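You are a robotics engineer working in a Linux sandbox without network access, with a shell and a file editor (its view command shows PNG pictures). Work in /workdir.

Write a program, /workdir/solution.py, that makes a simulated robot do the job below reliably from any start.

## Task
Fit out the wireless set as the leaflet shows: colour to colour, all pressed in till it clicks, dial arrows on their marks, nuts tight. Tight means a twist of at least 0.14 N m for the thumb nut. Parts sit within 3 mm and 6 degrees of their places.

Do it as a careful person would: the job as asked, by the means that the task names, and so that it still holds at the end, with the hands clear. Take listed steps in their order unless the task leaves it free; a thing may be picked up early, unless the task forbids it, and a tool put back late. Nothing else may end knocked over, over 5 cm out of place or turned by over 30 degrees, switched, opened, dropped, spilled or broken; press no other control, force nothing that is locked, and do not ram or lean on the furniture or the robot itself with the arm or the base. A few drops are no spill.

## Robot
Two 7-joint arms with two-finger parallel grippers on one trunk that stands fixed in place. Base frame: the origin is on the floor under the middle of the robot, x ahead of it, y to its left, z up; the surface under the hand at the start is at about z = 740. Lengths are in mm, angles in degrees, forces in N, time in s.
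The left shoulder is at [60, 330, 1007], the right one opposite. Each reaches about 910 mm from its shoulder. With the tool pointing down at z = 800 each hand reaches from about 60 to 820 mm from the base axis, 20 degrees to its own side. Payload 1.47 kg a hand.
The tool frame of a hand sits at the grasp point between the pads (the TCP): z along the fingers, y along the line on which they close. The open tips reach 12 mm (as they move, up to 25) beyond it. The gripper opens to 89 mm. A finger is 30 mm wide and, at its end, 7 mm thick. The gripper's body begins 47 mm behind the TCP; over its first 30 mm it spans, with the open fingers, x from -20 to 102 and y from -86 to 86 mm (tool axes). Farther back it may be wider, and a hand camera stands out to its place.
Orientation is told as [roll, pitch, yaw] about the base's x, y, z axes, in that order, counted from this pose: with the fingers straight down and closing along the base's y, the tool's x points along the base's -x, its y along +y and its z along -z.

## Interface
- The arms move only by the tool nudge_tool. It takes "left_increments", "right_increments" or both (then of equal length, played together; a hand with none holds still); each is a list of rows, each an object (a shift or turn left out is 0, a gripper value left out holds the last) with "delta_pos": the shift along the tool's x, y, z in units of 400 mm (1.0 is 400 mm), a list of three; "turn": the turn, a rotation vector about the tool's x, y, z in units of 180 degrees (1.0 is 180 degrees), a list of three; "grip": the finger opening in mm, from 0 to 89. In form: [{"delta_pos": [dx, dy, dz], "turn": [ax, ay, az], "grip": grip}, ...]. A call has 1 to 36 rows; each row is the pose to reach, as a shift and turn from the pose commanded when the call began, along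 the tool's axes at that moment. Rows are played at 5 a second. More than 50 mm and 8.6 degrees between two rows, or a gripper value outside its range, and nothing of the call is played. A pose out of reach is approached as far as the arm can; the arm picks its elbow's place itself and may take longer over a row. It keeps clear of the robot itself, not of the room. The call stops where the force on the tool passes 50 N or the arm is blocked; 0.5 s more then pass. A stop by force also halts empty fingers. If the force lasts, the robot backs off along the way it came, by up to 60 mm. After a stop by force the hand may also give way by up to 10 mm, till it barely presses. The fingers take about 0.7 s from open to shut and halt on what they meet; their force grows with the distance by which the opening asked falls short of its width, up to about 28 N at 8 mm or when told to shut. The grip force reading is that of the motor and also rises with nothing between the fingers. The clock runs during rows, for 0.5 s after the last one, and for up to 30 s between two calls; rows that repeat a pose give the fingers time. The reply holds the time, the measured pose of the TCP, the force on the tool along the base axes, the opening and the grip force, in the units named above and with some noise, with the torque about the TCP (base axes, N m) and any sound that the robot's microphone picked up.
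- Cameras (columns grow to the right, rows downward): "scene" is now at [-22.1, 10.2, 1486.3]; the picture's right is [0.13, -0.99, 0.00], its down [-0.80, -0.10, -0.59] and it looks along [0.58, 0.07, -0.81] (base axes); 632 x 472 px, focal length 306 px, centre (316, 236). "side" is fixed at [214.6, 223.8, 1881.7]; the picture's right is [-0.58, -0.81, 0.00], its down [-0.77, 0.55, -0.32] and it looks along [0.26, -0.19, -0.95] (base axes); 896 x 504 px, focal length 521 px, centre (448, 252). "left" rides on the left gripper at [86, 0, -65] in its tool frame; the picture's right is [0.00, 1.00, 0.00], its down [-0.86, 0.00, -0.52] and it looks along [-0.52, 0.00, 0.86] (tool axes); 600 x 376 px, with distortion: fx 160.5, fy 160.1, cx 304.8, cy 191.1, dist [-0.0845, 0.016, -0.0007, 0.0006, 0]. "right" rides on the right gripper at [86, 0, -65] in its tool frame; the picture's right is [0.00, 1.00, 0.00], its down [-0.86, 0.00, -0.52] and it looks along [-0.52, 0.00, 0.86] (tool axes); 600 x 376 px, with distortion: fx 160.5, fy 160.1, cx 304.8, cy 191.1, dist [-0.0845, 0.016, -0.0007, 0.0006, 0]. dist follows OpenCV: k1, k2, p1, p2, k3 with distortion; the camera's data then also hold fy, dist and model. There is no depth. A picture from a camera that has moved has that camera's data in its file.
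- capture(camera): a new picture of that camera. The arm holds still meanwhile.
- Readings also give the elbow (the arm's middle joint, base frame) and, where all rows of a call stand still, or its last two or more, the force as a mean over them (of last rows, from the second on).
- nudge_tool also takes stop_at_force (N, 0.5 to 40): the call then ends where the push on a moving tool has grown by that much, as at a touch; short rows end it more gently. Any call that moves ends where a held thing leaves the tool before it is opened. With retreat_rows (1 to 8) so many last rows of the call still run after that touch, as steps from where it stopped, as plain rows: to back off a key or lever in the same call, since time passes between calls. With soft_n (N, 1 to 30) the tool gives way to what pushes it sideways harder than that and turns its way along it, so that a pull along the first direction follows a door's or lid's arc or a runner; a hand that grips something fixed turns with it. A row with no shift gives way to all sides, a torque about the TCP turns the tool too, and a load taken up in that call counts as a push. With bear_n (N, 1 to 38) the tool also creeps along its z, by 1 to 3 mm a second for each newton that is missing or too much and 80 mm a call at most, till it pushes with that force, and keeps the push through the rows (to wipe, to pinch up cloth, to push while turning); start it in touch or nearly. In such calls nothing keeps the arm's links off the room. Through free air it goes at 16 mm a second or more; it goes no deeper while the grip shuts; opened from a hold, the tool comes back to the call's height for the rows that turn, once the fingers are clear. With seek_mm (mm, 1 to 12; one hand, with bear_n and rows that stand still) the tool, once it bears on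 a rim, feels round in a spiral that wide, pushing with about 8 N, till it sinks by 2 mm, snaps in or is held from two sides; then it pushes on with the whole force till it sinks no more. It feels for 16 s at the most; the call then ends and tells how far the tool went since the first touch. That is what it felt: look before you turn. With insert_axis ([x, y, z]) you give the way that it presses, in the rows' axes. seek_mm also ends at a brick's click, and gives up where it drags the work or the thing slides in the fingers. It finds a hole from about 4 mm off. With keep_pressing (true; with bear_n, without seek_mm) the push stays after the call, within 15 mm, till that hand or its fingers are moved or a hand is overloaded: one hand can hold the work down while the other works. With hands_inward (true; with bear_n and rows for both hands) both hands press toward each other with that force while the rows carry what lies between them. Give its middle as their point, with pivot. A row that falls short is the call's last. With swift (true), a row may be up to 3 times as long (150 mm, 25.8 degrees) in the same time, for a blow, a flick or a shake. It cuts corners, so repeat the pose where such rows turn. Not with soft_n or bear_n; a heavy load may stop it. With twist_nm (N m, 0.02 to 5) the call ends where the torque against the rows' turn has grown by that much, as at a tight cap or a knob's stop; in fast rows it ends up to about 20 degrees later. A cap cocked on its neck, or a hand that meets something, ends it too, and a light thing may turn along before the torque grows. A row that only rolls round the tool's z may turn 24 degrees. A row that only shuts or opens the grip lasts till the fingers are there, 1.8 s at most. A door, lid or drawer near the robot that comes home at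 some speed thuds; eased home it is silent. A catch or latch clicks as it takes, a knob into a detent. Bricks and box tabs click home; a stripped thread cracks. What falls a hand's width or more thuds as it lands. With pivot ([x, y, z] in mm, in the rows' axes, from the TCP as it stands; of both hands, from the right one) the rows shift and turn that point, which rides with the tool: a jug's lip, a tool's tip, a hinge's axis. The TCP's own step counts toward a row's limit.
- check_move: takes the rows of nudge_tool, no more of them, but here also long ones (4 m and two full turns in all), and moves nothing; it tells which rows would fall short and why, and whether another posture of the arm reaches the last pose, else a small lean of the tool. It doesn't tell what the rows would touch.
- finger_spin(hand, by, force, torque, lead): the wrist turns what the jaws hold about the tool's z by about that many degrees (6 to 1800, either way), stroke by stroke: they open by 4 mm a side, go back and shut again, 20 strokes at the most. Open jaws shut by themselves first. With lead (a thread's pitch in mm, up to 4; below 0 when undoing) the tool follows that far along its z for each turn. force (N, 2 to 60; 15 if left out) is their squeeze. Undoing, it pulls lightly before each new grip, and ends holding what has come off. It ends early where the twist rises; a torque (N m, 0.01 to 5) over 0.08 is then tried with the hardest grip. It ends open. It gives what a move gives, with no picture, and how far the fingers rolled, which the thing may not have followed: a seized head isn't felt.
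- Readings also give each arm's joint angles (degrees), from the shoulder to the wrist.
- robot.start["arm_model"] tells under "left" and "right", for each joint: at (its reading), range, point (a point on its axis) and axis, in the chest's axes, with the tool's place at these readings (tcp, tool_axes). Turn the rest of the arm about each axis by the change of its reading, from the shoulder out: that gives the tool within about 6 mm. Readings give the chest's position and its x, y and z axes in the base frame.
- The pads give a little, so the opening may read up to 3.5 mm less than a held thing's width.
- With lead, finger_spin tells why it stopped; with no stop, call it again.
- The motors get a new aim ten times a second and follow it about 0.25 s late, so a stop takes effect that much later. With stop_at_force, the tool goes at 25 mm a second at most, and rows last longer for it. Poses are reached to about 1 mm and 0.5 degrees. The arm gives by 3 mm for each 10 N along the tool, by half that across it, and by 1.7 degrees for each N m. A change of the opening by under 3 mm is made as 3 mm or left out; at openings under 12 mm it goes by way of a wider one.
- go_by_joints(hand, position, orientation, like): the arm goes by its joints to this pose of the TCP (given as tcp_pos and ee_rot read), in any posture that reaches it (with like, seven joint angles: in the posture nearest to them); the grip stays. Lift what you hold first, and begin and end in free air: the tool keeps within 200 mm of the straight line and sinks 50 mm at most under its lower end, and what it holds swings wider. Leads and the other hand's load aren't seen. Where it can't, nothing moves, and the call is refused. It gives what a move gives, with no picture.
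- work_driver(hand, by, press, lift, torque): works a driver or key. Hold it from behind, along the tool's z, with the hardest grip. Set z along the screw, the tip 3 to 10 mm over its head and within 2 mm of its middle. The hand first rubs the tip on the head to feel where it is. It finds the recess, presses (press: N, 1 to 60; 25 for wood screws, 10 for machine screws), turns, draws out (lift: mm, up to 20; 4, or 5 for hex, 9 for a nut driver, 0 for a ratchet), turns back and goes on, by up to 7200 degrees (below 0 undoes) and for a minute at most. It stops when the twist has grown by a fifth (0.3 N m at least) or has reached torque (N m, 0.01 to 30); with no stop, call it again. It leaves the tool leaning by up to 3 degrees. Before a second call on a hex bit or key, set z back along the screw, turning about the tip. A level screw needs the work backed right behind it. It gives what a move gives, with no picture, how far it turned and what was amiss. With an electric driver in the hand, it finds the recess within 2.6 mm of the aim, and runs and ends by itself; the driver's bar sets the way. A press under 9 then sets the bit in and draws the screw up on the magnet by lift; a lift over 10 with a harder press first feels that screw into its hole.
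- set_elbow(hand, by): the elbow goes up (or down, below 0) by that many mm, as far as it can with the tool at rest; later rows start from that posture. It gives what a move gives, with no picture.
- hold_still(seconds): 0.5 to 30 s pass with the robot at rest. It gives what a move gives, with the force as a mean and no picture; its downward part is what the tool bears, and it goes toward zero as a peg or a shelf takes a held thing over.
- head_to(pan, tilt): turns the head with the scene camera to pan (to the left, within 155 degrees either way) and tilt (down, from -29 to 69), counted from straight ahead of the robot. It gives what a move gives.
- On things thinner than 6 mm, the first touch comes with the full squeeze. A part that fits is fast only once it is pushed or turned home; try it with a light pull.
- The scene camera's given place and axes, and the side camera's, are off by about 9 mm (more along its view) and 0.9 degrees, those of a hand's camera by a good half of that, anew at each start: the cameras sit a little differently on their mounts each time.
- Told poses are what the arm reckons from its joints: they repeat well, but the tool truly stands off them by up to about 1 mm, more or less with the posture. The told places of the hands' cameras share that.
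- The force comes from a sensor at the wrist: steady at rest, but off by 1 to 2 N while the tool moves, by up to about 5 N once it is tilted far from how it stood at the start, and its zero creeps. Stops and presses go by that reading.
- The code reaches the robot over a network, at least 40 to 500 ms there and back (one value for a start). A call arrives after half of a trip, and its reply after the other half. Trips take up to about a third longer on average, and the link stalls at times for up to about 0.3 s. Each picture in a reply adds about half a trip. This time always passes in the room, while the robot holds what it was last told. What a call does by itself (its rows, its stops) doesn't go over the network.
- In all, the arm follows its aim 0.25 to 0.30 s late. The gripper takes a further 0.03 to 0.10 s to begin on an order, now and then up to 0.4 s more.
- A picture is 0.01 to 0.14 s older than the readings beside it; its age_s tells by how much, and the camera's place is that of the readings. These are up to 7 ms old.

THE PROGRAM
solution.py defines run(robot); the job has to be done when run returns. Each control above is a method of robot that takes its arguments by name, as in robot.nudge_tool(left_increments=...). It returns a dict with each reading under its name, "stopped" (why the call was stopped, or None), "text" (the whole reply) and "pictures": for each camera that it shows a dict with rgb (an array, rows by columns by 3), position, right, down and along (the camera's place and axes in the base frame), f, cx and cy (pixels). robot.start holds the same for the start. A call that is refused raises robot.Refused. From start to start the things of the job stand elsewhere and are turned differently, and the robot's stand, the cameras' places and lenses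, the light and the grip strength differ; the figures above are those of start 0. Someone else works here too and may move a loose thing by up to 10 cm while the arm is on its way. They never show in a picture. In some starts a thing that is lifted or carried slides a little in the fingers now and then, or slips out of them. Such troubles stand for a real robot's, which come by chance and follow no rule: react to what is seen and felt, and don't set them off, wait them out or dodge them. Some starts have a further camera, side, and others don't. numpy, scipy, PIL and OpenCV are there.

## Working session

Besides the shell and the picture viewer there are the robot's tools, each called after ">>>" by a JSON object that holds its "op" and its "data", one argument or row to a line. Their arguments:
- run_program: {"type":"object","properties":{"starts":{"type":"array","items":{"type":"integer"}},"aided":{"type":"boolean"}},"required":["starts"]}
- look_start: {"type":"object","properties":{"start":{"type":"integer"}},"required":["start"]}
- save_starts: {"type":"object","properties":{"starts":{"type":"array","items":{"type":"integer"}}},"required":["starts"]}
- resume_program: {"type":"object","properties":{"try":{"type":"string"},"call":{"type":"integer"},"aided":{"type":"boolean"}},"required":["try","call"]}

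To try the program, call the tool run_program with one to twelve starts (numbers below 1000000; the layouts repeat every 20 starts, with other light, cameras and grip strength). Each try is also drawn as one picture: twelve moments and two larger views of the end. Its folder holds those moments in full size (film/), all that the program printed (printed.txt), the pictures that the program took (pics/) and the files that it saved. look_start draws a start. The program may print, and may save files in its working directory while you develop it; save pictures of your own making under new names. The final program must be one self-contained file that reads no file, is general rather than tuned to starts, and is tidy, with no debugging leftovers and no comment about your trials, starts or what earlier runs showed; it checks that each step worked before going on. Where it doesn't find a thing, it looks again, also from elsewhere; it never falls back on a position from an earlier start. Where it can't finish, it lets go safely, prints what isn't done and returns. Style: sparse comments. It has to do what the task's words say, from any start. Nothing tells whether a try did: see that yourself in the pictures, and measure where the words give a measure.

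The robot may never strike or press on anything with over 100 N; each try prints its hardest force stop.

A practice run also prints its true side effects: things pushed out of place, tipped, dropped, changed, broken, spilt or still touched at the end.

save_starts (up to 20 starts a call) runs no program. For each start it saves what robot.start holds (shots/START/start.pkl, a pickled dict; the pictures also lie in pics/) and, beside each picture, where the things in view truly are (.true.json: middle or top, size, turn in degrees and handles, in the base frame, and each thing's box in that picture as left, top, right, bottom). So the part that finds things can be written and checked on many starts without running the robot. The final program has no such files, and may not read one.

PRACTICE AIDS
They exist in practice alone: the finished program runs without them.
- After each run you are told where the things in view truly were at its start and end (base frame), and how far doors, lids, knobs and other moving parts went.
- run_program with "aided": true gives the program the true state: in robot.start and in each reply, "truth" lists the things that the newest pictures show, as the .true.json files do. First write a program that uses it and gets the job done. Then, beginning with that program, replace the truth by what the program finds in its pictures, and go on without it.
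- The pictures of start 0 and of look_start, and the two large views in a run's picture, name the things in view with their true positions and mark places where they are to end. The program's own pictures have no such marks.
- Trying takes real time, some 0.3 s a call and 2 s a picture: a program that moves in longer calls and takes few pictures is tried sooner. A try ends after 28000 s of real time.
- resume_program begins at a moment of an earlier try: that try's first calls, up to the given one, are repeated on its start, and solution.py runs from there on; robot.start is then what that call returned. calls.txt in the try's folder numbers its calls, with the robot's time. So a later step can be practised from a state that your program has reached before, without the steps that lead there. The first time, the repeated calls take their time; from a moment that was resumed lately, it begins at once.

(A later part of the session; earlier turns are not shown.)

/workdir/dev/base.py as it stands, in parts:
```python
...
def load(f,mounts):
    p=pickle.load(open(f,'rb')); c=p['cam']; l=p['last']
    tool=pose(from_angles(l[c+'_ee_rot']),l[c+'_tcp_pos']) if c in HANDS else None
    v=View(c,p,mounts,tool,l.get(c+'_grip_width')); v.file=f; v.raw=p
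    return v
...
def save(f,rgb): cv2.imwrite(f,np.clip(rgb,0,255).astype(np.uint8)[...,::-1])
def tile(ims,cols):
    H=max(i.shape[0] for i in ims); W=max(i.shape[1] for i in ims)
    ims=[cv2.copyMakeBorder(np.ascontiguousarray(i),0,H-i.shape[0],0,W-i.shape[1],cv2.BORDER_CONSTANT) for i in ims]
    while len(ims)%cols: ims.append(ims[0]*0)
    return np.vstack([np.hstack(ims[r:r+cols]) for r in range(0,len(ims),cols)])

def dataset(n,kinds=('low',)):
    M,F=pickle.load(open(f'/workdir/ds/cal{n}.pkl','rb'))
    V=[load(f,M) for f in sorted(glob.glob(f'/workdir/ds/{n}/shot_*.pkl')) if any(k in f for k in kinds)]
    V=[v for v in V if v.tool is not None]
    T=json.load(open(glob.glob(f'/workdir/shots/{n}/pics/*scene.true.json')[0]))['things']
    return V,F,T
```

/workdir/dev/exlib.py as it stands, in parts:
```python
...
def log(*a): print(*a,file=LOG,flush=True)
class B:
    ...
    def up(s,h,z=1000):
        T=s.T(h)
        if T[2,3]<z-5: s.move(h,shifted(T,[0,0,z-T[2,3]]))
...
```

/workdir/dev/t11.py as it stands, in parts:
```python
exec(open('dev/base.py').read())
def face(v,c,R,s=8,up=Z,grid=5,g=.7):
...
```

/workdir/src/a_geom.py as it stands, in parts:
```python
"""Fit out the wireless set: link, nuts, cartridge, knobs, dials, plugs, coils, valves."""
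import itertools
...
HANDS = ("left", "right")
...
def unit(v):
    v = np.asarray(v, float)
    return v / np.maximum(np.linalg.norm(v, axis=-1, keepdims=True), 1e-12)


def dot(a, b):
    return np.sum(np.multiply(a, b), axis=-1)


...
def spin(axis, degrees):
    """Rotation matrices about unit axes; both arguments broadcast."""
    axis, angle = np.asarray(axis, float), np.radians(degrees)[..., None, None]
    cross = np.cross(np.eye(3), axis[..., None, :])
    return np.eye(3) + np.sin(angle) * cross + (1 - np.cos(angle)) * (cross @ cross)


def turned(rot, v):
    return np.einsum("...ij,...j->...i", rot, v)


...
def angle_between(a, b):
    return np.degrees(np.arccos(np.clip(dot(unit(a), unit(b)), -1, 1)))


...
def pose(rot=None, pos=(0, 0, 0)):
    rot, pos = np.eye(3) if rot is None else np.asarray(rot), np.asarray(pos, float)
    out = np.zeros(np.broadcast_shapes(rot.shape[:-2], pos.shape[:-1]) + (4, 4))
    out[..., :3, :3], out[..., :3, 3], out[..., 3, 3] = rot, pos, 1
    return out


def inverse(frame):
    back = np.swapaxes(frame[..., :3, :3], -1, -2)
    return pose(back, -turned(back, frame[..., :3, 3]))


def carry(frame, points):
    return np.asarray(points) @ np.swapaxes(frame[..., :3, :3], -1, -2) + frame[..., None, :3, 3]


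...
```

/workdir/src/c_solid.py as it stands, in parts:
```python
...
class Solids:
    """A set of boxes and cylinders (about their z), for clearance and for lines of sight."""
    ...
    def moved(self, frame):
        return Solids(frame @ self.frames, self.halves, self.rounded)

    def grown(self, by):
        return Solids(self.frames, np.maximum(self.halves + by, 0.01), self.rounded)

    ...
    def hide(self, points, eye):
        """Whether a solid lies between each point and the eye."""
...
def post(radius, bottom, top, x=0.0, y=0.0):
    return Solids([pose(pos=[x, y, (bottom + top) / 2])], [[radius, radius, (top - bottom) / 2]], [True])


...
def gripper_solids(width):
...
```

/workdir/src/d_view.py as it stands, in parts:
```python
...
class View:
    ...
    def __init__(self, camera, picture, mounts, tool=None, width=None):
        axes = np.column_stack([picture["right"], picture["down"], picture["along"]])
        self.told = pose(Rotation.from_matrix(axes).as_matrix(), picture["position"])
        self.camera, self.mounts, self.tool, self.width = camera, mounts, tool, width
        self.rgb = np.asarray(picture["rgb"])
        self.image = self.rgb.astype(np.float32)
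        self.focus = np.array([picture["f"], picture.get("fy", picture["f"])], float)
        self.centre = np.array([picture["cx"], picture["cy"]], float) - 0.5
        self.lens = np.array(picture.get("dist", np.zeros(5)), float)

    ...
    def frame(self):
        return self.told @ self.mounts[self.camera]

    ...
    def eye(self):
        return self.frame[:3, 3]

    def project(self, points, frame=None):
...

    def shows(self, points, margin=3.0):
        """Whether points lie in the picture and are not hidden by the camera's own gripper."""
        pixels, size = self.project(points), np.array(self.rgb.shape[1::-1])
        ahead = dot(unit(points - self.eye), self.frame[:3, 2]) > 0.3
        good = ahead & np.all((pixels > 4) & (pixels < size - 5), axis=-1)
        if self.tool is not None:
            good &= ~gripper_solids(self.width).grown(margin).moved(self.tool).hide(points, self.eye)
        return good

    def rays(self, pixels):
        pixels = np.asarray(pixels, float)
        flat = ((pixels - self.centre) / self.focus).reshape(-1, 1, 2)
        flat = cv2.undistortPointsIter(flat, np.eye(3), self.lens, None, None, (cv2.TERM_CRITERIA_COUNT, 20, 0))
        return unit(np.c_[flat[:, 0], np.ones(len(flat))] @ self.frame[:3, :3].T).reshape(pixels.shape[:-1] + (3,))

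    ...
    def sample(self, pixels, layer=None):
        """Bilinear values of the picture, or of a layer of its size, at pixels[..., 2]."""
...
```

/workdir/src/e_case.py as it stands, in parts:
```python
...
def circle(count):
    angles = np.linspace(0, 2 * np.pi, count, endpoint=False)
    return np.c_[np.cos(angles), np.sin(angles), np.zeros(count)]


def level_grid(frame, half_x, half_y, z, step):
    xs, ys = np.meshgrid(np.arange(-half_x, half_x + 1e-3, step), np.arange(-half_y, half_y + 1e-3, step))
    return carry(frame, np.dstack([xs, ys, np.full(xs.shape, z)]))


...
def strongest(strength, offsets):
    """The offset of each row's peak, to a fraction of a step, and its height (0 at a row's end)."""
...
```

View /workdir/v/a.png

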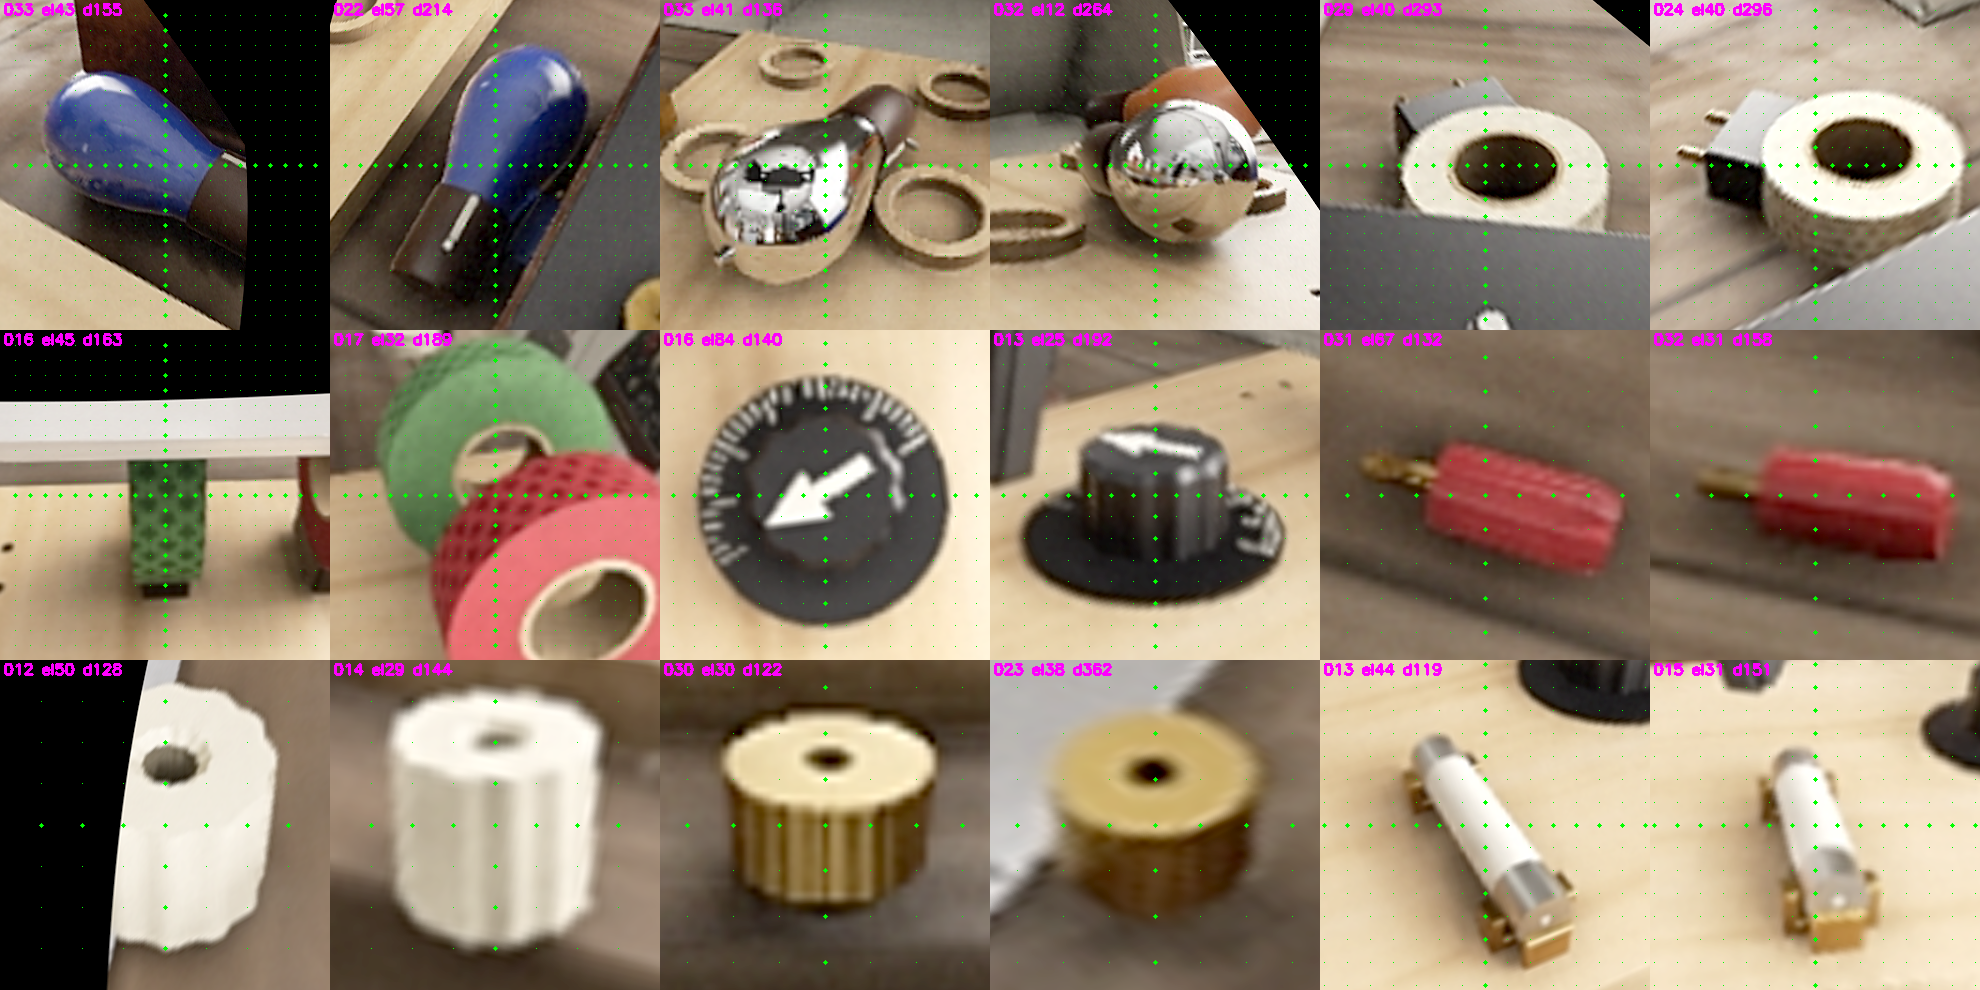

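```bash
cd /workdir && cat > dev/t12.py <<'E'
exec(open('dev/base.py').read())
D={}
for n in range(20):
    T={}
    for f in glob.glob(f'shots/{n}/pics/*.true.json'):
        for t in json.load(open(f))['things']: T[(t['name'],tuple(t['centre']))]=t
    for f in glob.glob(f'ds/{n}/shot_*.pkl'):
        for t in pickle.load(open(f,'rb'))['truth'] or []:
            if not any(k[0]==t['name'] and np.linalg.norm(np.subtract(k[1],t['centre']))<6 for k in T): T[(t['name'],tuple(t['centre']))]=t
    pickle.dump(list(T.values()),open(f'ds/truth{n}.pkl','wb'))
    for t in T.values(): D.setdefault(t['name'].split()[-1] if 'cream' not in t['name'] else 'cream',[]).append((n,t['tilt'],t['centre'][2]))
    print(len(T),end=' ')
print()
for k in D:
    if k in('case','link','cartridge','coil'): continue
    print(k,len(D[k]),' '.join(f'{n}:{t}/{z-740:.0f}' for n,t,z in D[k] if t!=0 and not(k=='plug' and abs(t-90)<3) and not (k=='valve' and abs(t-83)<2 and z<760)))
E
python3 dev/t12.py; sed -i "s|    T=json.load.*|    T=pickle.load(open(f'/workdir/ds/truth{n}.pkl','rb'))|" dev/base.py
cat > dev/t13.py <<'E'
exec(open('dev/base.py').read())
for n in (0,3,6,12):
    V,F,T=dataset(n); t=[t for t in T if 'link' in t['name']][0]; c=np.array(t['centre'])+[110,10,-10]
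    G=level_grid(pose(pos=[*c[:2],0]),60,60,756,4).reshape(-1,3)
    print(n)
    for h in HANDS:
      print(h,end=' ')
      for v in V:
        if v.camera!=h: continue
        m=v.sample(np.array([[300,360.]]))[0]
        ok=v.shows(G)
        if ok.mean()>.8:
            r=np.median(v.sample(v.project(G[ok])),0); print('%d(%.2f %.2f)b%d(%.2f %.2f)'%(r[1],r[0]/r[1],r[2]/r[1],m[1],m[0]/m[1],m[2]/m[1]),end=' ')
      print()
E
python3 dev/t13.py
```

```text
17 16 17 16 16 16 16 16 16 16 16 16 16 16 16 16 16 16 16 16 
nut 40 1:46/10 5:180/7 9:180/7 14:46/10 16:180/7 17:180/7 18:180/7
knob 40 0:180/11 0:180/11 1:89/12 3:180/11 4:180/11 6:90/12 11:90/12 14:180/11 15:180/11 17:90/12
dial 40 1:17/20 1:16/19 2:29/25 3:16/19 7:21/22 10:24/23 12:20/21 19:18/20
plug 60 
cream 20 0:90/9 1:90/9 2:90/9 3:90/9 4:90/9 5:90/9 6:90/9 9:90/9 10:39/32 11:90/9 12:90/9 14:90/9 15:90/9 17:90/9 19:30/36
valve 22 0:83/35 2:72/27 3:83/35 7:102/26 9:83/35 10:101/26 13:83/35 14:83/35 19:83/35
0
left 30(1.56 0.76)b252(1.01 0.98) 
right 99(1.22 0.72)b217(0.98 1.03) 108(1.20 0.77)b216(0.98 1.02) 116(1.14 0.84)b217(0.99 1.03) 111(1.21 0.71)b222(0.98 1.03) 115(1.22 0.71)b224(0.98 1.02) 118(1.22 0.72)b232(0.98 1.04) 129(1.21 0.72)b246(0.98 1.02) 93(1.23 0.70)b184(0.99 1.03) 
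3
left 35(1.08 0.87)b254(1.00 1.00) 
right 163(1.08 0.78)b253(0.95 1.01) 167(1.07 0.81)b255(0.96 1.00) 182(1.04 0.87)b255(1.00 1.00) 166(1.07 0.79)b254(0.98 1.00) 167(1.07 0.79)b254(0.97 1.00) 175(1.07 0.79)b255(1.00 1.00) 188(1.06 0.80)b254(1.00 1.00) 167(1.07 0.79)b253(0.98 1.00) 
6
left 
right 188(1.10 0.81)b37(1.03 0.97) 188(1.09 0.83)b44(1.05 0.98) 175(1.08 0.86)b38(1.00 0.95) 177(1.11 0.79)b34(1.06 0.91) 174(1.11 0.78)b40(1.05 0.95) 180(1.11 0.77)b236(1.00 0.98) 167(1.11 0.77)b227(1.00 0.99) 
12
left 30(0.89 1.07)b255(0.93 1.00) 
right 168(1.13 0.78)b255(1.00 1.00) 187(1.12 0.78)b255(1.00 1.00) 188(1.10 0.83)b255(1.00 1.00) 172(1.13 0.77)b251(1.00 1.00) 177(1.13 0.77)b254(1.00 1.00) 175(1.13 0.77)b255(1.00 1.00) 184(1.12 0.78)b254(1.00 1.00) 175(1.13 0.76)b254(1.00 1.00) 175(1.13 0.76)b255(1.00 1.00) 
```

```bash
cd /workdir && cat > src/f_shape.py <<'E'
# ---------------------------------------------------------------- shapes

PAINTS = ("none", "red", "blue", "green", "yellow", "brass", "orange", "copper", "cream", "white", "silver", "black", "brown", "pine", "oak")


class Shape:
    """What a part looks like: its sharp or painted rims, its round flanks, and samples of its skin."""

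    def __init__(self, spacing):
        self.spacing, self.solids = spacing, Solids()
        self.rims, self.flanks, self.skin = np.zeros((0, 20)), np.zeros((0, 11)), np.zeros((0, 8))

    def add_rims(self, points, tangents, faces):
        """Each of the two faces is a normal, a way from the rim into it, and a paint."""
        columns = [points, tangents] + [c for normal, into, paint in faces for c in (normal, into, [PAINTS.index(paint)])]
        self.rims = np.r_[self.rims, np.hstack([np.broadcast_to(c, (len(points), np.shape(c)[-1])) for c in columns])]

    def add_skin(self, points, normals, paint, area):
        rest = np.tile([PAINTS.index(paint), area / len(points)], (len(points), 1))
        self.skin = np.r_[self.skin, np.c_[points, np.broadcast_to(normals, points.shape), rest]]

    def lathe(self, profile, frame=np.eye(4)):
        """A turned piece; the profile lists radius, height and the paint that follows, outside to its right."""
        rot, corners = frame[:3, :3], np.array([corner[:2] for corner in profile], float)
        ways, lengths = unit(np.diff(corners, axis=0)), np.linalg.norm(np.diff(corners, axis=0), axis=1)

        def ring(r, z, least):
            out = circle(max(least, round(6.3 * r / self.spacing)))
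            return carry(frame, out * r + z * Z), lambda dr, dz: (out * dr + dz * Z) @ rot.T

        for k, (dr, dz) in enumerate(ways):
            paint, count = profile[k][2], max(1, round(lengths[k] / self.spacing))
            (r, z), before = corners[k], ways[k - 1]
            if k and (before @ ways[k] < 0.85 or paint != profile[k - 1][2]):
                points, along = ring(r, z, 8)
                faces = [(along(before[1], -before[0]), along(*-before), profile[k - 1][2]), (along(dz, -dr), along(dr, dz), paint)]
                self.add_rims(points, np.cross(rot[:, 2], along(1, 0)), faces)
            for r, z in corners[k] + np.outer((np.arange(count) + 0.5) / count * lengths[k], ways[k]):
                points, along = ring(r, z, 6)
                self.add_skin(points[::2], along(dz, -dr)[::2], paint, 6.3 * r * lengths[k] / count)
                if dz > 0.3:
                    rows = [np.r_[carry(frame, [z * Z])[0], rot[:, 2], r, dz, -dr, side, PAINTS.index(paint)] for side in (-1, 1)]
                    self.flanks = np.r_[self.flanks, rows]
            if dz > 0.3:
                self.solids += post(corners[k:k + 2, 0].mean(), *corners[k:k + 2, 1]).moved(frame)
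        return self

    def block(self, xs, ys, zs, paint):
        solid = box(xs, ys, zs)
        centre, half = solid.frames[0, :3, 3], solid.halves[0]
        for k, (a, b) in itertools.product(range(3), itertools.product((-1, 1), repeat=2)):
            along, first, second = np.roll(np.eye(3), -k, axis=0) * [[1], [a], [b]]
            count = max(2, round(2 * half[k] / self.spacing))
            line = centre + np.outer(((np.arange(count) + 0.5) / count * 2 - 1) * half[k], along)
            self.add_rims(line + (first + second) * half, along, [(first, -second, paint), (second, -first, paint)])
            self.add_skin(line + (first + second / 2) * half, first, paint, 2 * half[k] * abs(second @ half))
        self.solids += solid
        return self

    def decal(self, corners, z, paint, ground):
        """A painted convex polygon, counter-clockwise, on a face that looks up."""
        corners = np.c_[corners, np.full(len(corners), z)]
        for a, b in zip(corners, np.roll(corners, -1, axis=0)):
            points, inward = a + np.outer((0.25, 0.5, 0.75), b - a), np.cross(Z, unit(b - a))
            self.add_rims(points, unit(b - a), [(Z, inward, paint), (Z, -inward, ground)])
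            self.add_skin((points + corners.mean(axis=0)) / 2, Z, paint, 20)
        return self

    def covered(self, points, eyes):
        return self.solids.grown(-0.6).hide(points, np.broadcast_to(eyes, points.shape))

    def outline(self, eyes):
        """For eyes[n, 3] in the shape's frame: edge points, tangents, outward ways, paints inside and outside, and which are seen."""
        eyes = eyes[:, None]
        rims = np.broadcast_to(self.rims, (len(eyes),) + self.rims.shape)
        sight = unit(eyes - rims[..., :3])
        first, second = dot(sight, rims[..., 6:9]), dot(sight, rims[..., 13:16])
        face = np.where((first > second)[..., None], rims[..., 6:20], np.roll(rims[..., 6:20], 7, axis=-1))
        beyond = np.where(np.minimum(first, second) > 0.05, face[..., 13], 0)
        centre, axis, (r, nr, nz, side, paint) = self.flanks[:, :3], self.flanks[:, 3:6], self.flanks[:, 6:].T
        height = dot(eyes - centre, axis)
        toward = eyes - centre - height[..., None] * axis
        cos = (r * nr - height * nz) / (nr * np.linalg.norm(toward, axis=-1) + 1e-6)
        out = unit(toward) * cos[..., None] + np.cross(axis, unit(toward)) * (side * np.sqrt(np.maximum(1 - cos ** 2, 0)))[..., None]
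        rows = [(rims[..., :3], centre + out * r[:, None]),
                (rims[..., 3:6], axis * nr[:, None] - out * nz[:, None]),
                (-face[..., 3:6], out * nr[:, None] + axis * nz[:, None]),
                (face[..., 6], paint + 0 * cos), (beyond, 0 * cos),
                (np.maximum(first, second) > 0.12, np.abs(cos) < 0.97)]
        points, tangents, outward, inside, outside, seen = (np.concatenate(pair, axis=1) for pair in rows)
        seen &= ~self.covered(points + unit(eyes - points), eyes)
        return points, tangents, outward, inside.astype(int), outside.astype(int), seen


def coil_shape(paint, radius):
    shape = Shape(7).lathe([(15, 0, "none"), (15, -9.5, paint), (radius, -9.5, paint), (radius, 9.5, paint), (15, 9.5, "none"), (15, 0, "none")],
                           pose(spin(Y, 90), [0, 0, 12]))
    shape.block((-6, 6), (-15, 15), (-radius, 16 - radius), "black")
    for y in (-9.6, 9.6):
        shape.lathe([(2, 0, "brass"), (2, 12, "none")], pose(pos=[0, y, -radius - 12]))
    return shape


def plug_shape(paint):
    return Shape(4).lathe([(0, -19, "brass"), (2, -19, "brass"), (2, -8, paint), (6.8, -8, paint), (6.8, 17.5, paint), (5.3, 19, paint), (0, 19, paint)])


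def valve_shape(paint):
    bulb = [(12, -20), (14.5, -12), (18, -2), (21, 9), (22, 18), (21, 26), (17.5, 33), (11.5, 39), (3, 42), (0, 42.5)]
    return Shape(7).lathe([(0, -46.5, "brown"), (13, -46.5, "brown"), (13, -21, paint)] + [(r, z, paint) for r, z in bulb[1:]])


SHAPES = {
    "link": Shape(6).block((-45, 45), (-8, 8), (-2.5, 2.5), "copper"),
    "nut": Shape(3.5).lathe([(0, -7.5, "black"), (2.5, -7.5, "brass"), (7, -7.5, "brass"), (7, -3.5, "brass"), (10.8, -3.5, "brass"),
                             (10.8, 7.5, "brass"), (2.5, 7.5, "black"), (0, 7.5, "black")]),
    "cartridge": Shape(4).lathe([(0, -28, "silver"), (6, -28, "silver"), (6, -18, "white"), (5.6, -17, "white"), (5.6, 17, "white"), (6, 18, "silver"),
                                 (6, 28, "silver"), (0, 28, "silver")]),
    "knob": Shape(4).lathe([(0, -11.5, "brown"), (3, -11.5, "cream"), (11.7, -11.5, "cream"), (11.7, 10, "cream"), (10.2, 11.5, "cream"), (0, 11.5, "cream")]),
    "dial": Shape(7).lathe([(0, -11.5, "black"), (31, -11.5, "black"), (31, -10, "black"), (17.2, -7, "black"), (17.2, 11.5, "black"), (0, 11.5, "black")]),
    **{f"{paint} plug": plug_shape(paint) for paint, _, _ in PLUG_SOCKETS},
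    **{f"{paint} coil": coil_shape(paint, radius) for (paint, _, _), radius in zip(COIL_SOCKETS, (36, 32, 28))},
    **{f"{paint} valve": valve_shape(paint) for paint, _, _ in VALVE_SOCKETS},
}


E
cat > dev/t14.py <<'E'
# colour samples near truth centres, from near top views
exec(open('dev/base.py').read())
rows=[]
for n in range(20):
    V,F,T=dataset(n); t=[t for t in T if 'link' in t['name']][0]; c=np.array(t['centre'])
    fr=pose(spin(Z,t['yaw']+90),[*c[:2],0])
    G=carry(fr,level_grid(pose(pos=[110,10,0]),60,60,756,4).reshape(-1,3))
    GL=level_grid(pose(pos=[F[0,3]-30,F[1,3]+335,0]),80,50,756,4).reshape(-1,3)
    ref={}
    for h,g in (('left',GL),('right',G)):
        S=np.concatenate([v.sample(v.project(g[v.shows(g)&(np.linalg.norm(g-v.eye,axis=1)<290)])) for v in V if v.camera==h])
        ref[h]=np.median(S,0)
    print(n,ref['left'],ref['right'])
    pickle.dump(ref,open(f'ds/ref{n}.pkl','wb'))
E
python3 dev/t14.py
```

```text
0 [184.3  147.28 100.88] [134.5  112.88  82.73]
1 [163.35 143.89 113.75] [221.1  198.78 159.25]
2 [204.91 179.25 141.9 ] [198.71 165.93 125.64]
3 [155.33 133.57  97.88] [186.08 174.85 138.97]
4 [111.72  88.78  66.  ] [179.06 147.54 111.14]
5 [168.02 143.59 103.61] [188.19 167.54 128.  ]
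6 [144.85 132.28 103.56] [188.94 170.24 132.59]
7 [158.72 129.78  93.88] [183.47 158.7  118.61]
8 [160.1  134.35 101.75] [185.   163.18 125.95]
9 [115.73  91.79  74.15] [180.56 156.91 117.97]
10 [161.94 130.22  89.47] [191.67 168.14 119.53]
11 [192.31 170.98 133.26] [196.01 174.41 141.42]
12 [156.   142.88 114.06] [199.87 177.41 137.41]
13 [170.32 137.49  97.69] [189.06 159.12 117.16]
14 [187.92 164.28 118.25] [218.36 178.3  126.79]
15 [145.88 116.57  87.19] [175.63 157.   124.21]
16 [198.88 176.44 133.18] [217.85 183.24 137.12]
17 [150.23 129.97 104.27] [197.48 183.09 154.05]
18 [202.81 183.63 153.25] [218.   203.09 178.36]
19 [146.31  99.    60.71] [227.   204.05 158.6 ]
```

```bash
cd /workdir && cat > dev/t15.py <<'E'
exec(open('dev/base.py').read())
def lab(c):
    l=np.log(np.asarray(c)+6.); return np.stack([l.mean(-1),l[...,0]-l[...,1],l[...,2]-l[...,1]],-1)
for n in range(20):
    V,F,T=dataset(n,('cal','low')); ref=pickle.load(open(f'ds/ref{n}.pkl','rb'))
    U=circle(16)
    sets=dict(panel=level_grid(F,180,10,818,6).reshape(-1,3)-F[:3,1]*50,
      wash=carry(F,np.concatenate([U*5.7+[x,y,820.1] for x,y in KNOB_SHAFTS+DIAL_SHAFTS])),
      blue=carry(F,U*21.5+[-45,78,818.4]),orange=carry(F,U*21.5+[135,78,818.4]))
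    for h in HANDS:
        print(n,h[0],'tray',lab(ref[h]),end=' ')
        for k,g in sets.items():
            S=np.concatenate([v.sample(v.project(g[v.shows(g)&(np.linalg.norm(g-v.eye,axis=1)<220)&~POSTS.moved(F).hide(g+Z,v.eye)])) for v in V if v.camera==h])
            print(k,lab(np.median(S,0)),end=' ')
        print()
E
python3 dev/t15.py | awk 'NR<=14 || NR>=35'
```

```text
0 l tray [ 4.98  0.22 -0.36] panel [ 3.46  0.08 -0.07] wash [ 4.75  0.06 -0.12] blue [ 4.36 -0.22  0.35] orange [ 4.68  0.58 -0.56] 
0 r tray [ 4.74  0.17 -0.29] panel [ 3.24  0.03 -0.03] wash [ 4.7   0.02 -0.07] blue [ 4.23 -0.32  0.54] orange [nan nan nan] 
1 l tray [ 4.98  0.12 -0.22] panel [ 3.85 -0.06  0.09] wash [ 5.01 -0.04  0.01] blue [ 4.4  -0.32  0.55] orange [nan nan nan] 
1 r tray [ 5.28  0.1  -0.21] panel [ 3.92 -0.03  0.06] wash [ 5.11 -0.01 -0.02] blue [ 4.57 -0.38  0.62] orange [ 4.7   0.57 -0.57] 
2 l tray [ 5.19  0.13 -0.23] panel [4.03 0.03 0.04] wash [ 5.19  0.02 -0.02] blue [ 4.6  -0.26  0.58] orange [ 4.9   0.44 -0.53] 
2 r tray [ 5.12  0.17 -0.27] panel [3.86 0.04 0.03] wash [ 5.18  0.04 -0.03] blue [ 4.56 -0.31  0.56] orange [nan nan nan] 
3 l tray [ 4.89  0.14 -0.3 ] panel [ 3.75 -0.03  0.01] wash [ 4.97 -0.01 -0.06] blue [ 4.33 -0.34  0.48] orange [nan nan nan] 
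3 r tray [ 5.14  0.06 -0.22] panel [ 3.82 -0.09  0.06] wash [ 5.01 -0.06 -0.03] blue [ 4.31 -0.46  0.63] orange [ 4.54  0.5  -0.58] 
4 l tray [ 4.53  0.22 -0.27] panel [3.51 0.05 0.07] wash [ 4.68  0.04 -0.05] blue [ 4.4  -0.25  0.43] orange [nan nan nan] 
4 r tray [ 5.01  0.19 -0.27] panel [3.68 0.05 0.06] wash [ 4.94  0.04 -0.04] blue [ 4.57 -0.34  0.58] orange [ 4.39  0.66 -0.55] 
5 l tray [ 4.95  0.15 -0.31] panel [ 3.7   0.03 -0.03] wash [ 4.91  0.03 -0.09] blue [ 4.42 -0.25  0.45] orange [nan nan nan] 
5 r tray [ 5.11  0.11 -0.26] panel [ 3.74  0.03 -0.02] wash [ 4.92  0.03 -0.08] blue [ 4.56 -0.38  0.53] orange [ 4.63  0.55 -0.62] 
6 l tray [ 4.88  0.09 -0.23] panel [ 3.78 -0.06  0.05] wash [ 5.02 -0.05  0.  ] blue [ 4.35 -0.37  0.5 ] orange [ 4.56  0.49 -0.5 ] 
6 r tray [ 5.13  0.1  -0.24] panel [ 3.87  0.02 -0.03] wash [ 5.04  0.02 -0.08] blue [ 4.49 -0.3   0.48] orange [nan nan nan] 
17 l tray [ 4.89  0.14 -0.21] panel [ 3.59 -0.07  0.14] wash [ 4.77 -0.04  0.02] blue [ 4.39 -0.39  0.6 ] orange [nan nan nan] 
17 r tray [ 5.21  0.07 -0.17] panel [ 3.8  -0.09  0.12] wash [ 4.95 -0.05  0.01] blue [ 4.58 -0.47  0.64] orange [ 4.57  0.53 -0.55] 
18 l tray [ 5.22  0.1  -0.17] panel [ 3.94 -0.03  0.09] wash [ 5.11 -0.02  0.01] blue [ 4.6  -0.28  0.51] orange [nan nan nan] 
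18 r tray [ 5.32  0.07 -0.13] panel [ 3.92 -0.02  0.1 ] wash [ 5.14 -0.01  0.01] blue [ 4.53 -0.39  0.63] orange [ 4.82  0.45 -0.46] 
19 l tray [ 4.63  0.37 -0.45] panel [ 3.68  0.05 -0.04] wash [ 4.67  0.04 -0.12] blue [ 4.48 -0.2   0.44] orange [nan nan nan] 
19 r tray [ 5.3   0.1  -0.24] panel [ 3.74  0.04 -0.03] wash [ 4.83  0.04 -0.1 ] blue [ 4.68 -0.33  0.48] orange [ 4.7   0.57 -0.54] 
numpy/_core/fromnumeric.py:3860: RuntimeWarning: Mean of empty slice.
  return _methods._mean(a, axis=axis, dtype=dtype,
numpy/_core/_methods.py:136: RuntimeWarning: invalid value encountered in divide
  ret = um.true_divide(
```

```bash
cd /workdir && cat > src/g_fit.py <<'E'
# ---------------------------------------------------------------- fitting shapes to pictures

def sightlines(shape, frames, view, cover):
    """The outline points of the shape at frames[n] that the view shows, with the way across each edge."""
    points, tangents, outward, inside, outside, seen = shape.outline(carry(inverse(frames), [view.eye])[:, 0])
    which, rot = np.nonzero(seen)[0], frames[np.nonzero(seen)[0], :3, :3]
    points = turned(rot, points[seen]) + frames[which, :3, 3]
    across = unit(np.cross(points - view.eye, turned(rot, tangents[seen])))
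    across *= np.sign(dot(across, turned(rot, outward[seen])))[:, None]
    good = view.shows(points, cover)
    pixels = view.project(points[good])
    stride = (view.project((points + 0.1 * across)[good]) - pixels) * 10
    return which[good], points[good], across[good], pixels, stride, inside[seen][good], outside[seen][good]


def edge_strength(view, pixels, gap, inside, outside):
    """How well the picture shows an edge from one paint to the other at pixels[n, k], looking a gap to both sides."""
    inner, outer = view.sample(pixels - gap), view.sample(pixels + gap)
    contrast = np.linalg.norm(inner - outer, axis=-1) / (np.mean(inner + outer, axis=-1) / 2 + 60)
    inside, outside = inside[:, None], outside[:, None]
    own, past = view.paint(pixels - 1.5 * gap, inside), view.paint(pixels + 1.5 * gap, np.where(outside > 0, outside, inside))
    return contrast, (0.15 + 0.85 * own) * np.where(outside > 0, 0.15 + 0.85 * past, 1 - 0.7 * past)


def refine(shape, frames, views, reaches, cover=Solids(), stiffness=None):
    """Pull poses frames[n] onto the edges in the views, searching ever less far (mm)."""
    start = frames
    stiffness = np.diag([0.01] * 3 + [0.002] * 3) if stiffness is None else stiffness
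    for reach in reaches:
        rows = []
        for view in views:
            which, points, across, pixels, stride, inside, outside = sightlines(shape, frames, view, cover)
            scale, offsets = np.linalg.norm(stride, axis=1), np.linspace(-reach, reach, 17)
            gap = unit(stride) * np.maximum(1, scale * reach / 8)[:, None]
            contrast, match = edge_strength(view, pixels[:, None] + stride[:, None] * offsets[:, None], gap[:, None], inside, outside)
            match = ndimage.maximum_filter1d(match, 3, axis=1)
            shift, height = strongest(contrast ** 0.5 * match * (1 - 0.4 * (offsets / reach) ** 2), offsets)
            lever = np.radians(np.cross(points - frames[which, :3, 3], across))
            rows.append(np.c_[which, across, lever, shift, np.minimum(height / 0.4, 1) ** 3 * scale ** 2])
        rows = np.concatenate(rows)
        which, slope, shift, trust = rows[:, 0].astype(int), rows[:, 1:7], rows[:, 7], rows[:, 8]
        member = (which == np.arange(len(frames))[:, None]).astype(float)
        drift = np.c_[frames[:, :3, 3] - start[:, :3, 3], Rotation.from_matrix(frames[:, :3, :3] @ start[:, :3, :3].swapaxes(1, 2)).as_rotvec(degrees=True)]
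        step = np.zeros((len(frames), 6))
        for tolerance in (0.8, 0.4, 0.3):
            weights = member * trust / (1 + ((dot(slope, step[which]) - shift) / (tolerance * reach)) ** 2)
            normal = (weights @ (slope[:, :, None] * slope[:, None]).reshape(-1, 36)).reshape(-1, 6, 6)
            step = np.linalg.solve(normal + stiffness + 0.01 * np.eye(6), (weights @ (slope * shift[:, None]) - drift @ stiffness)[..., None])[..., 0]
        frames = pose(Rotation.from_rotvec(step[:, 3:], degrees=True).as_matrix() @ frames[:, :3, :3], frames[:, :3, 3] + step[:, :3])
    return frames


def edge_score(shape, frames, views, cover=Solids(), slack=0.0):
    """The share of each pose's outline that the views bear out."""
    total, count = np.zeros((2, len(frames)))
    for view in views:
        which, _, _, pixels, stride, inside, outside = sightlines(shape, frames, view, cover)
        gap = unit(stride) * (1 + slack * np.linalg.norm(stride, axis=1, keepdims=True))
        contrast, match = edge_strength(view, pixels[:, None], gap[:, None], inside, outside)
        weight = np.where(inside == outside, 0.3, 1) * np.linalg.norm(stride, axis=1)
        total += np.bincount(which, weight * (match * contrast / (contrast + 0.15))[:, 0], len(frames))
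        count += np.bincount(which, weight, len(frames))
    return total / (count + 5)


def skin_points(shape, frames, view, cover):
    points, normals, paints, areas = shape.skin[:, :3], shape.skin[:, 3:6], shape.skin[:, 6].astype(int), shape.skin[:, 7]
    eyes = carry(inverse(frames), [view.eye])
    facing = dot(unit(eyes - points), normals)
    which, k = np.nonzero((facing > 0.3) & (paints > 0) & ~shape.covered(points + normals + 0 * eyes, eyes))
    world = turned(frames[which, :3, :3], points[k]) + frames[which, :3, 3]
    good = view.shows(world, cover)
    weight = areas[k] * facing[which, k] / np.sum((world - view.eye) ** 2, axis=1) * view.focus[0] ** 2
    return which[good], view.project(world[good]), paints[k][good], weight[good]


def skin_score(shape, frames, views, cover=Solids()):
    """How well each pose's skin has its paints in the views; small patches count for more than their area."""
    total, seen = np.zeros((2, len(frames) * len(PAINTS)))
    for view in views:
        which, pixels, paints, weight = skin_points(shape, frames, view, cover)
        total += np.bincount(which * len(PAINTS) + paints, weight * view.paint(pixels, paints), len(total))
        seen += np.bincount(which * len(PAINTS) + paints, weight, len(total))
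    total, seen = total.reshape(len(frames), -1), seen.reshape(len(frames), -1)
    return np.sum(total / np.sqrt(seen + 1e-6), axis=1) / (np.sum(np.sqrt(seen), axis=1) + 1)


def resting_turns(tilts, step):
    """Rotations that lean a part's axis by each of these tilts toward all sides."""
    return np.array([spin(Z, yaw) @ spin(Y, tilt) for tilt in tilts
                     for yaw in np.linspace(0, 360, max(1, round(360 * np.sin(np.radians(tilt)) / step)), endpoint=False)])


E
python3 - <<'E'
s=open('/workdir/src/d_view.py').read()
a=s.index('    def shows('); b=s.index('    def rays(')
s=s[:a]+'''    def shows(self, points, cover=Solids()):
        """Whether points lie in the picture, hidden neither by the cover nor by the camera's own gripper."""
        pixels, size = self.project(points), np.array(self.rgb.shape[1::-1])
        ahead = dot(unit(points - self.eye), self.frame[:3, 2]) > 0.3
        good = ahead & np.all((pixels > 4) & (pixels < size - 5), axis=-1)
        good[good] = ~(cover + self.gripper).hide(points[good], self.eye)
        return good

    def paint(self, pixels, paints):
        return np.ones(np.shape(pixels)[:-1])*.8

'''+s[b:]
s=s.replace("        self.rgb = np.asarray","        self.gripper = gripper_solids(width).grown(1.0).moved(tool) if tool is not None else Solids()\n        self.rgb = np.asarray")
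open('/workdir/src/d_view.py','w').write(s)
s=open('/workdir/dev/base.py').read()
s+='''
def draw(v,shape,frame,R=None,size=160,g=.7,label=''):
    c=frame[:3,3]; R=R or np.abs(shape.skin[:,:3]).max()*1.35+4; s=size/2/R
    d=unit(c-v.eye); r=unit(np.cross(d,Z)); u=np.cross(r,d)
    xs,ys=np.meshgrid((np.arange(size)-size/2)/s,(size/2-np.arange(size))/s)
    im=cv2.remap(v.rgb,v.project(c+xs[...,None]*r+ys[...,None]*u).astype(np.float32),None,cv2.INTER_CUBIC); im=(255*(im/255.)**g).astype(np.uint8)
    P=sightlines(shape,frame[None],v,Solids())[1]-v.eye; P=P/(P@d)[:,None]*np.linalg.norm(c-v.eye)
    for x,y in zip(P@r,P@u): cv2.circle(im,(int((size/2+x*s)*16),int((size/2-y*s)*16)),10,(0,255,0),-1,cv2.LINE_AA,4)
    if label: cv2.putText(im,label,(2,11),0,.38,(255,0,255),1)
    return im
def kind_of(name):
    for k in SHAPES:
        if k in name: return k
def nearest_views(V,c,cover,n=6):
    W=[v for v in V if v.shows(c[None]+8*Z,cover)[0]]
    return sorted(W,key=lambda v:np.linalg.norm(v.eye-c))[:n]
'''
open('/workdir/dev/base.py','w').write(s)
E
cat > dev/t16.py <<'E'
# truth-initialised fits
exec(open('dev/base.py').read())
ims=[]
for n in map(int,sys.argv[1:]):
    V,F,T=dataset(n,('low','cal')); cover=box((-197,197),(-122,122),(740,818)).moved(F); out=[]; t0=time.time()
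    for t in T:
        k=kind_of(t['name'])
        if not k: continue
        c=np.array(t['centre'],float); W=nearest_views(V,c,cover); sh=SHAPES[k]
        if k=='link': R=spin(Z,np.array([t['yaw']]))
        elif k=='cartridge': R=(spin(Z,t['yaw'])@spin(Y,90))[None]
        elif 'coil' in k:
            R=(spin(Z,t['yaw']))[None] if t['tilt']<5 else np.array([r@spin(Z,a) for r in resting_turns([t['tilt']],15) for a in ((0,) if t['tilt']>80 else (0,45,90,135))])
        else: R=resting_turns([t['tilt']],10)
        fr=pose(R,c); sc=edge_score(sh,fr,W,cover,1.0); fr=fr[np.argsort(-sc)[:4]]
        fr=refine(sh,fr,W,(3,2,1.5,1.5),cover); sc=edge_score(sh,fr,W,cover); f=fr[sc.argmax()]
        out.append((k,f,t)); 
        if len(sys.argv)<6: ims.append(draw(W[0],sh,f,label='%.2f %.1f %.0f'%(sc.max(),np.linalg.norm(f[:3,3]-c),angle_between(f[:3,2],Z)-t['tilt'])))
    pickle.dump(out,open(f'ds/fit{n}.pkl','wb')); print(n,'%.1f'%(time.time()-t0),end='; ')
if ims: save('v/a.png',tile(ims,12))
E
python3 dev/t16.py 1 2 10 19
```

```text
1 1.0; 2 0.9; 10 0.9; 19 0.9; 
```

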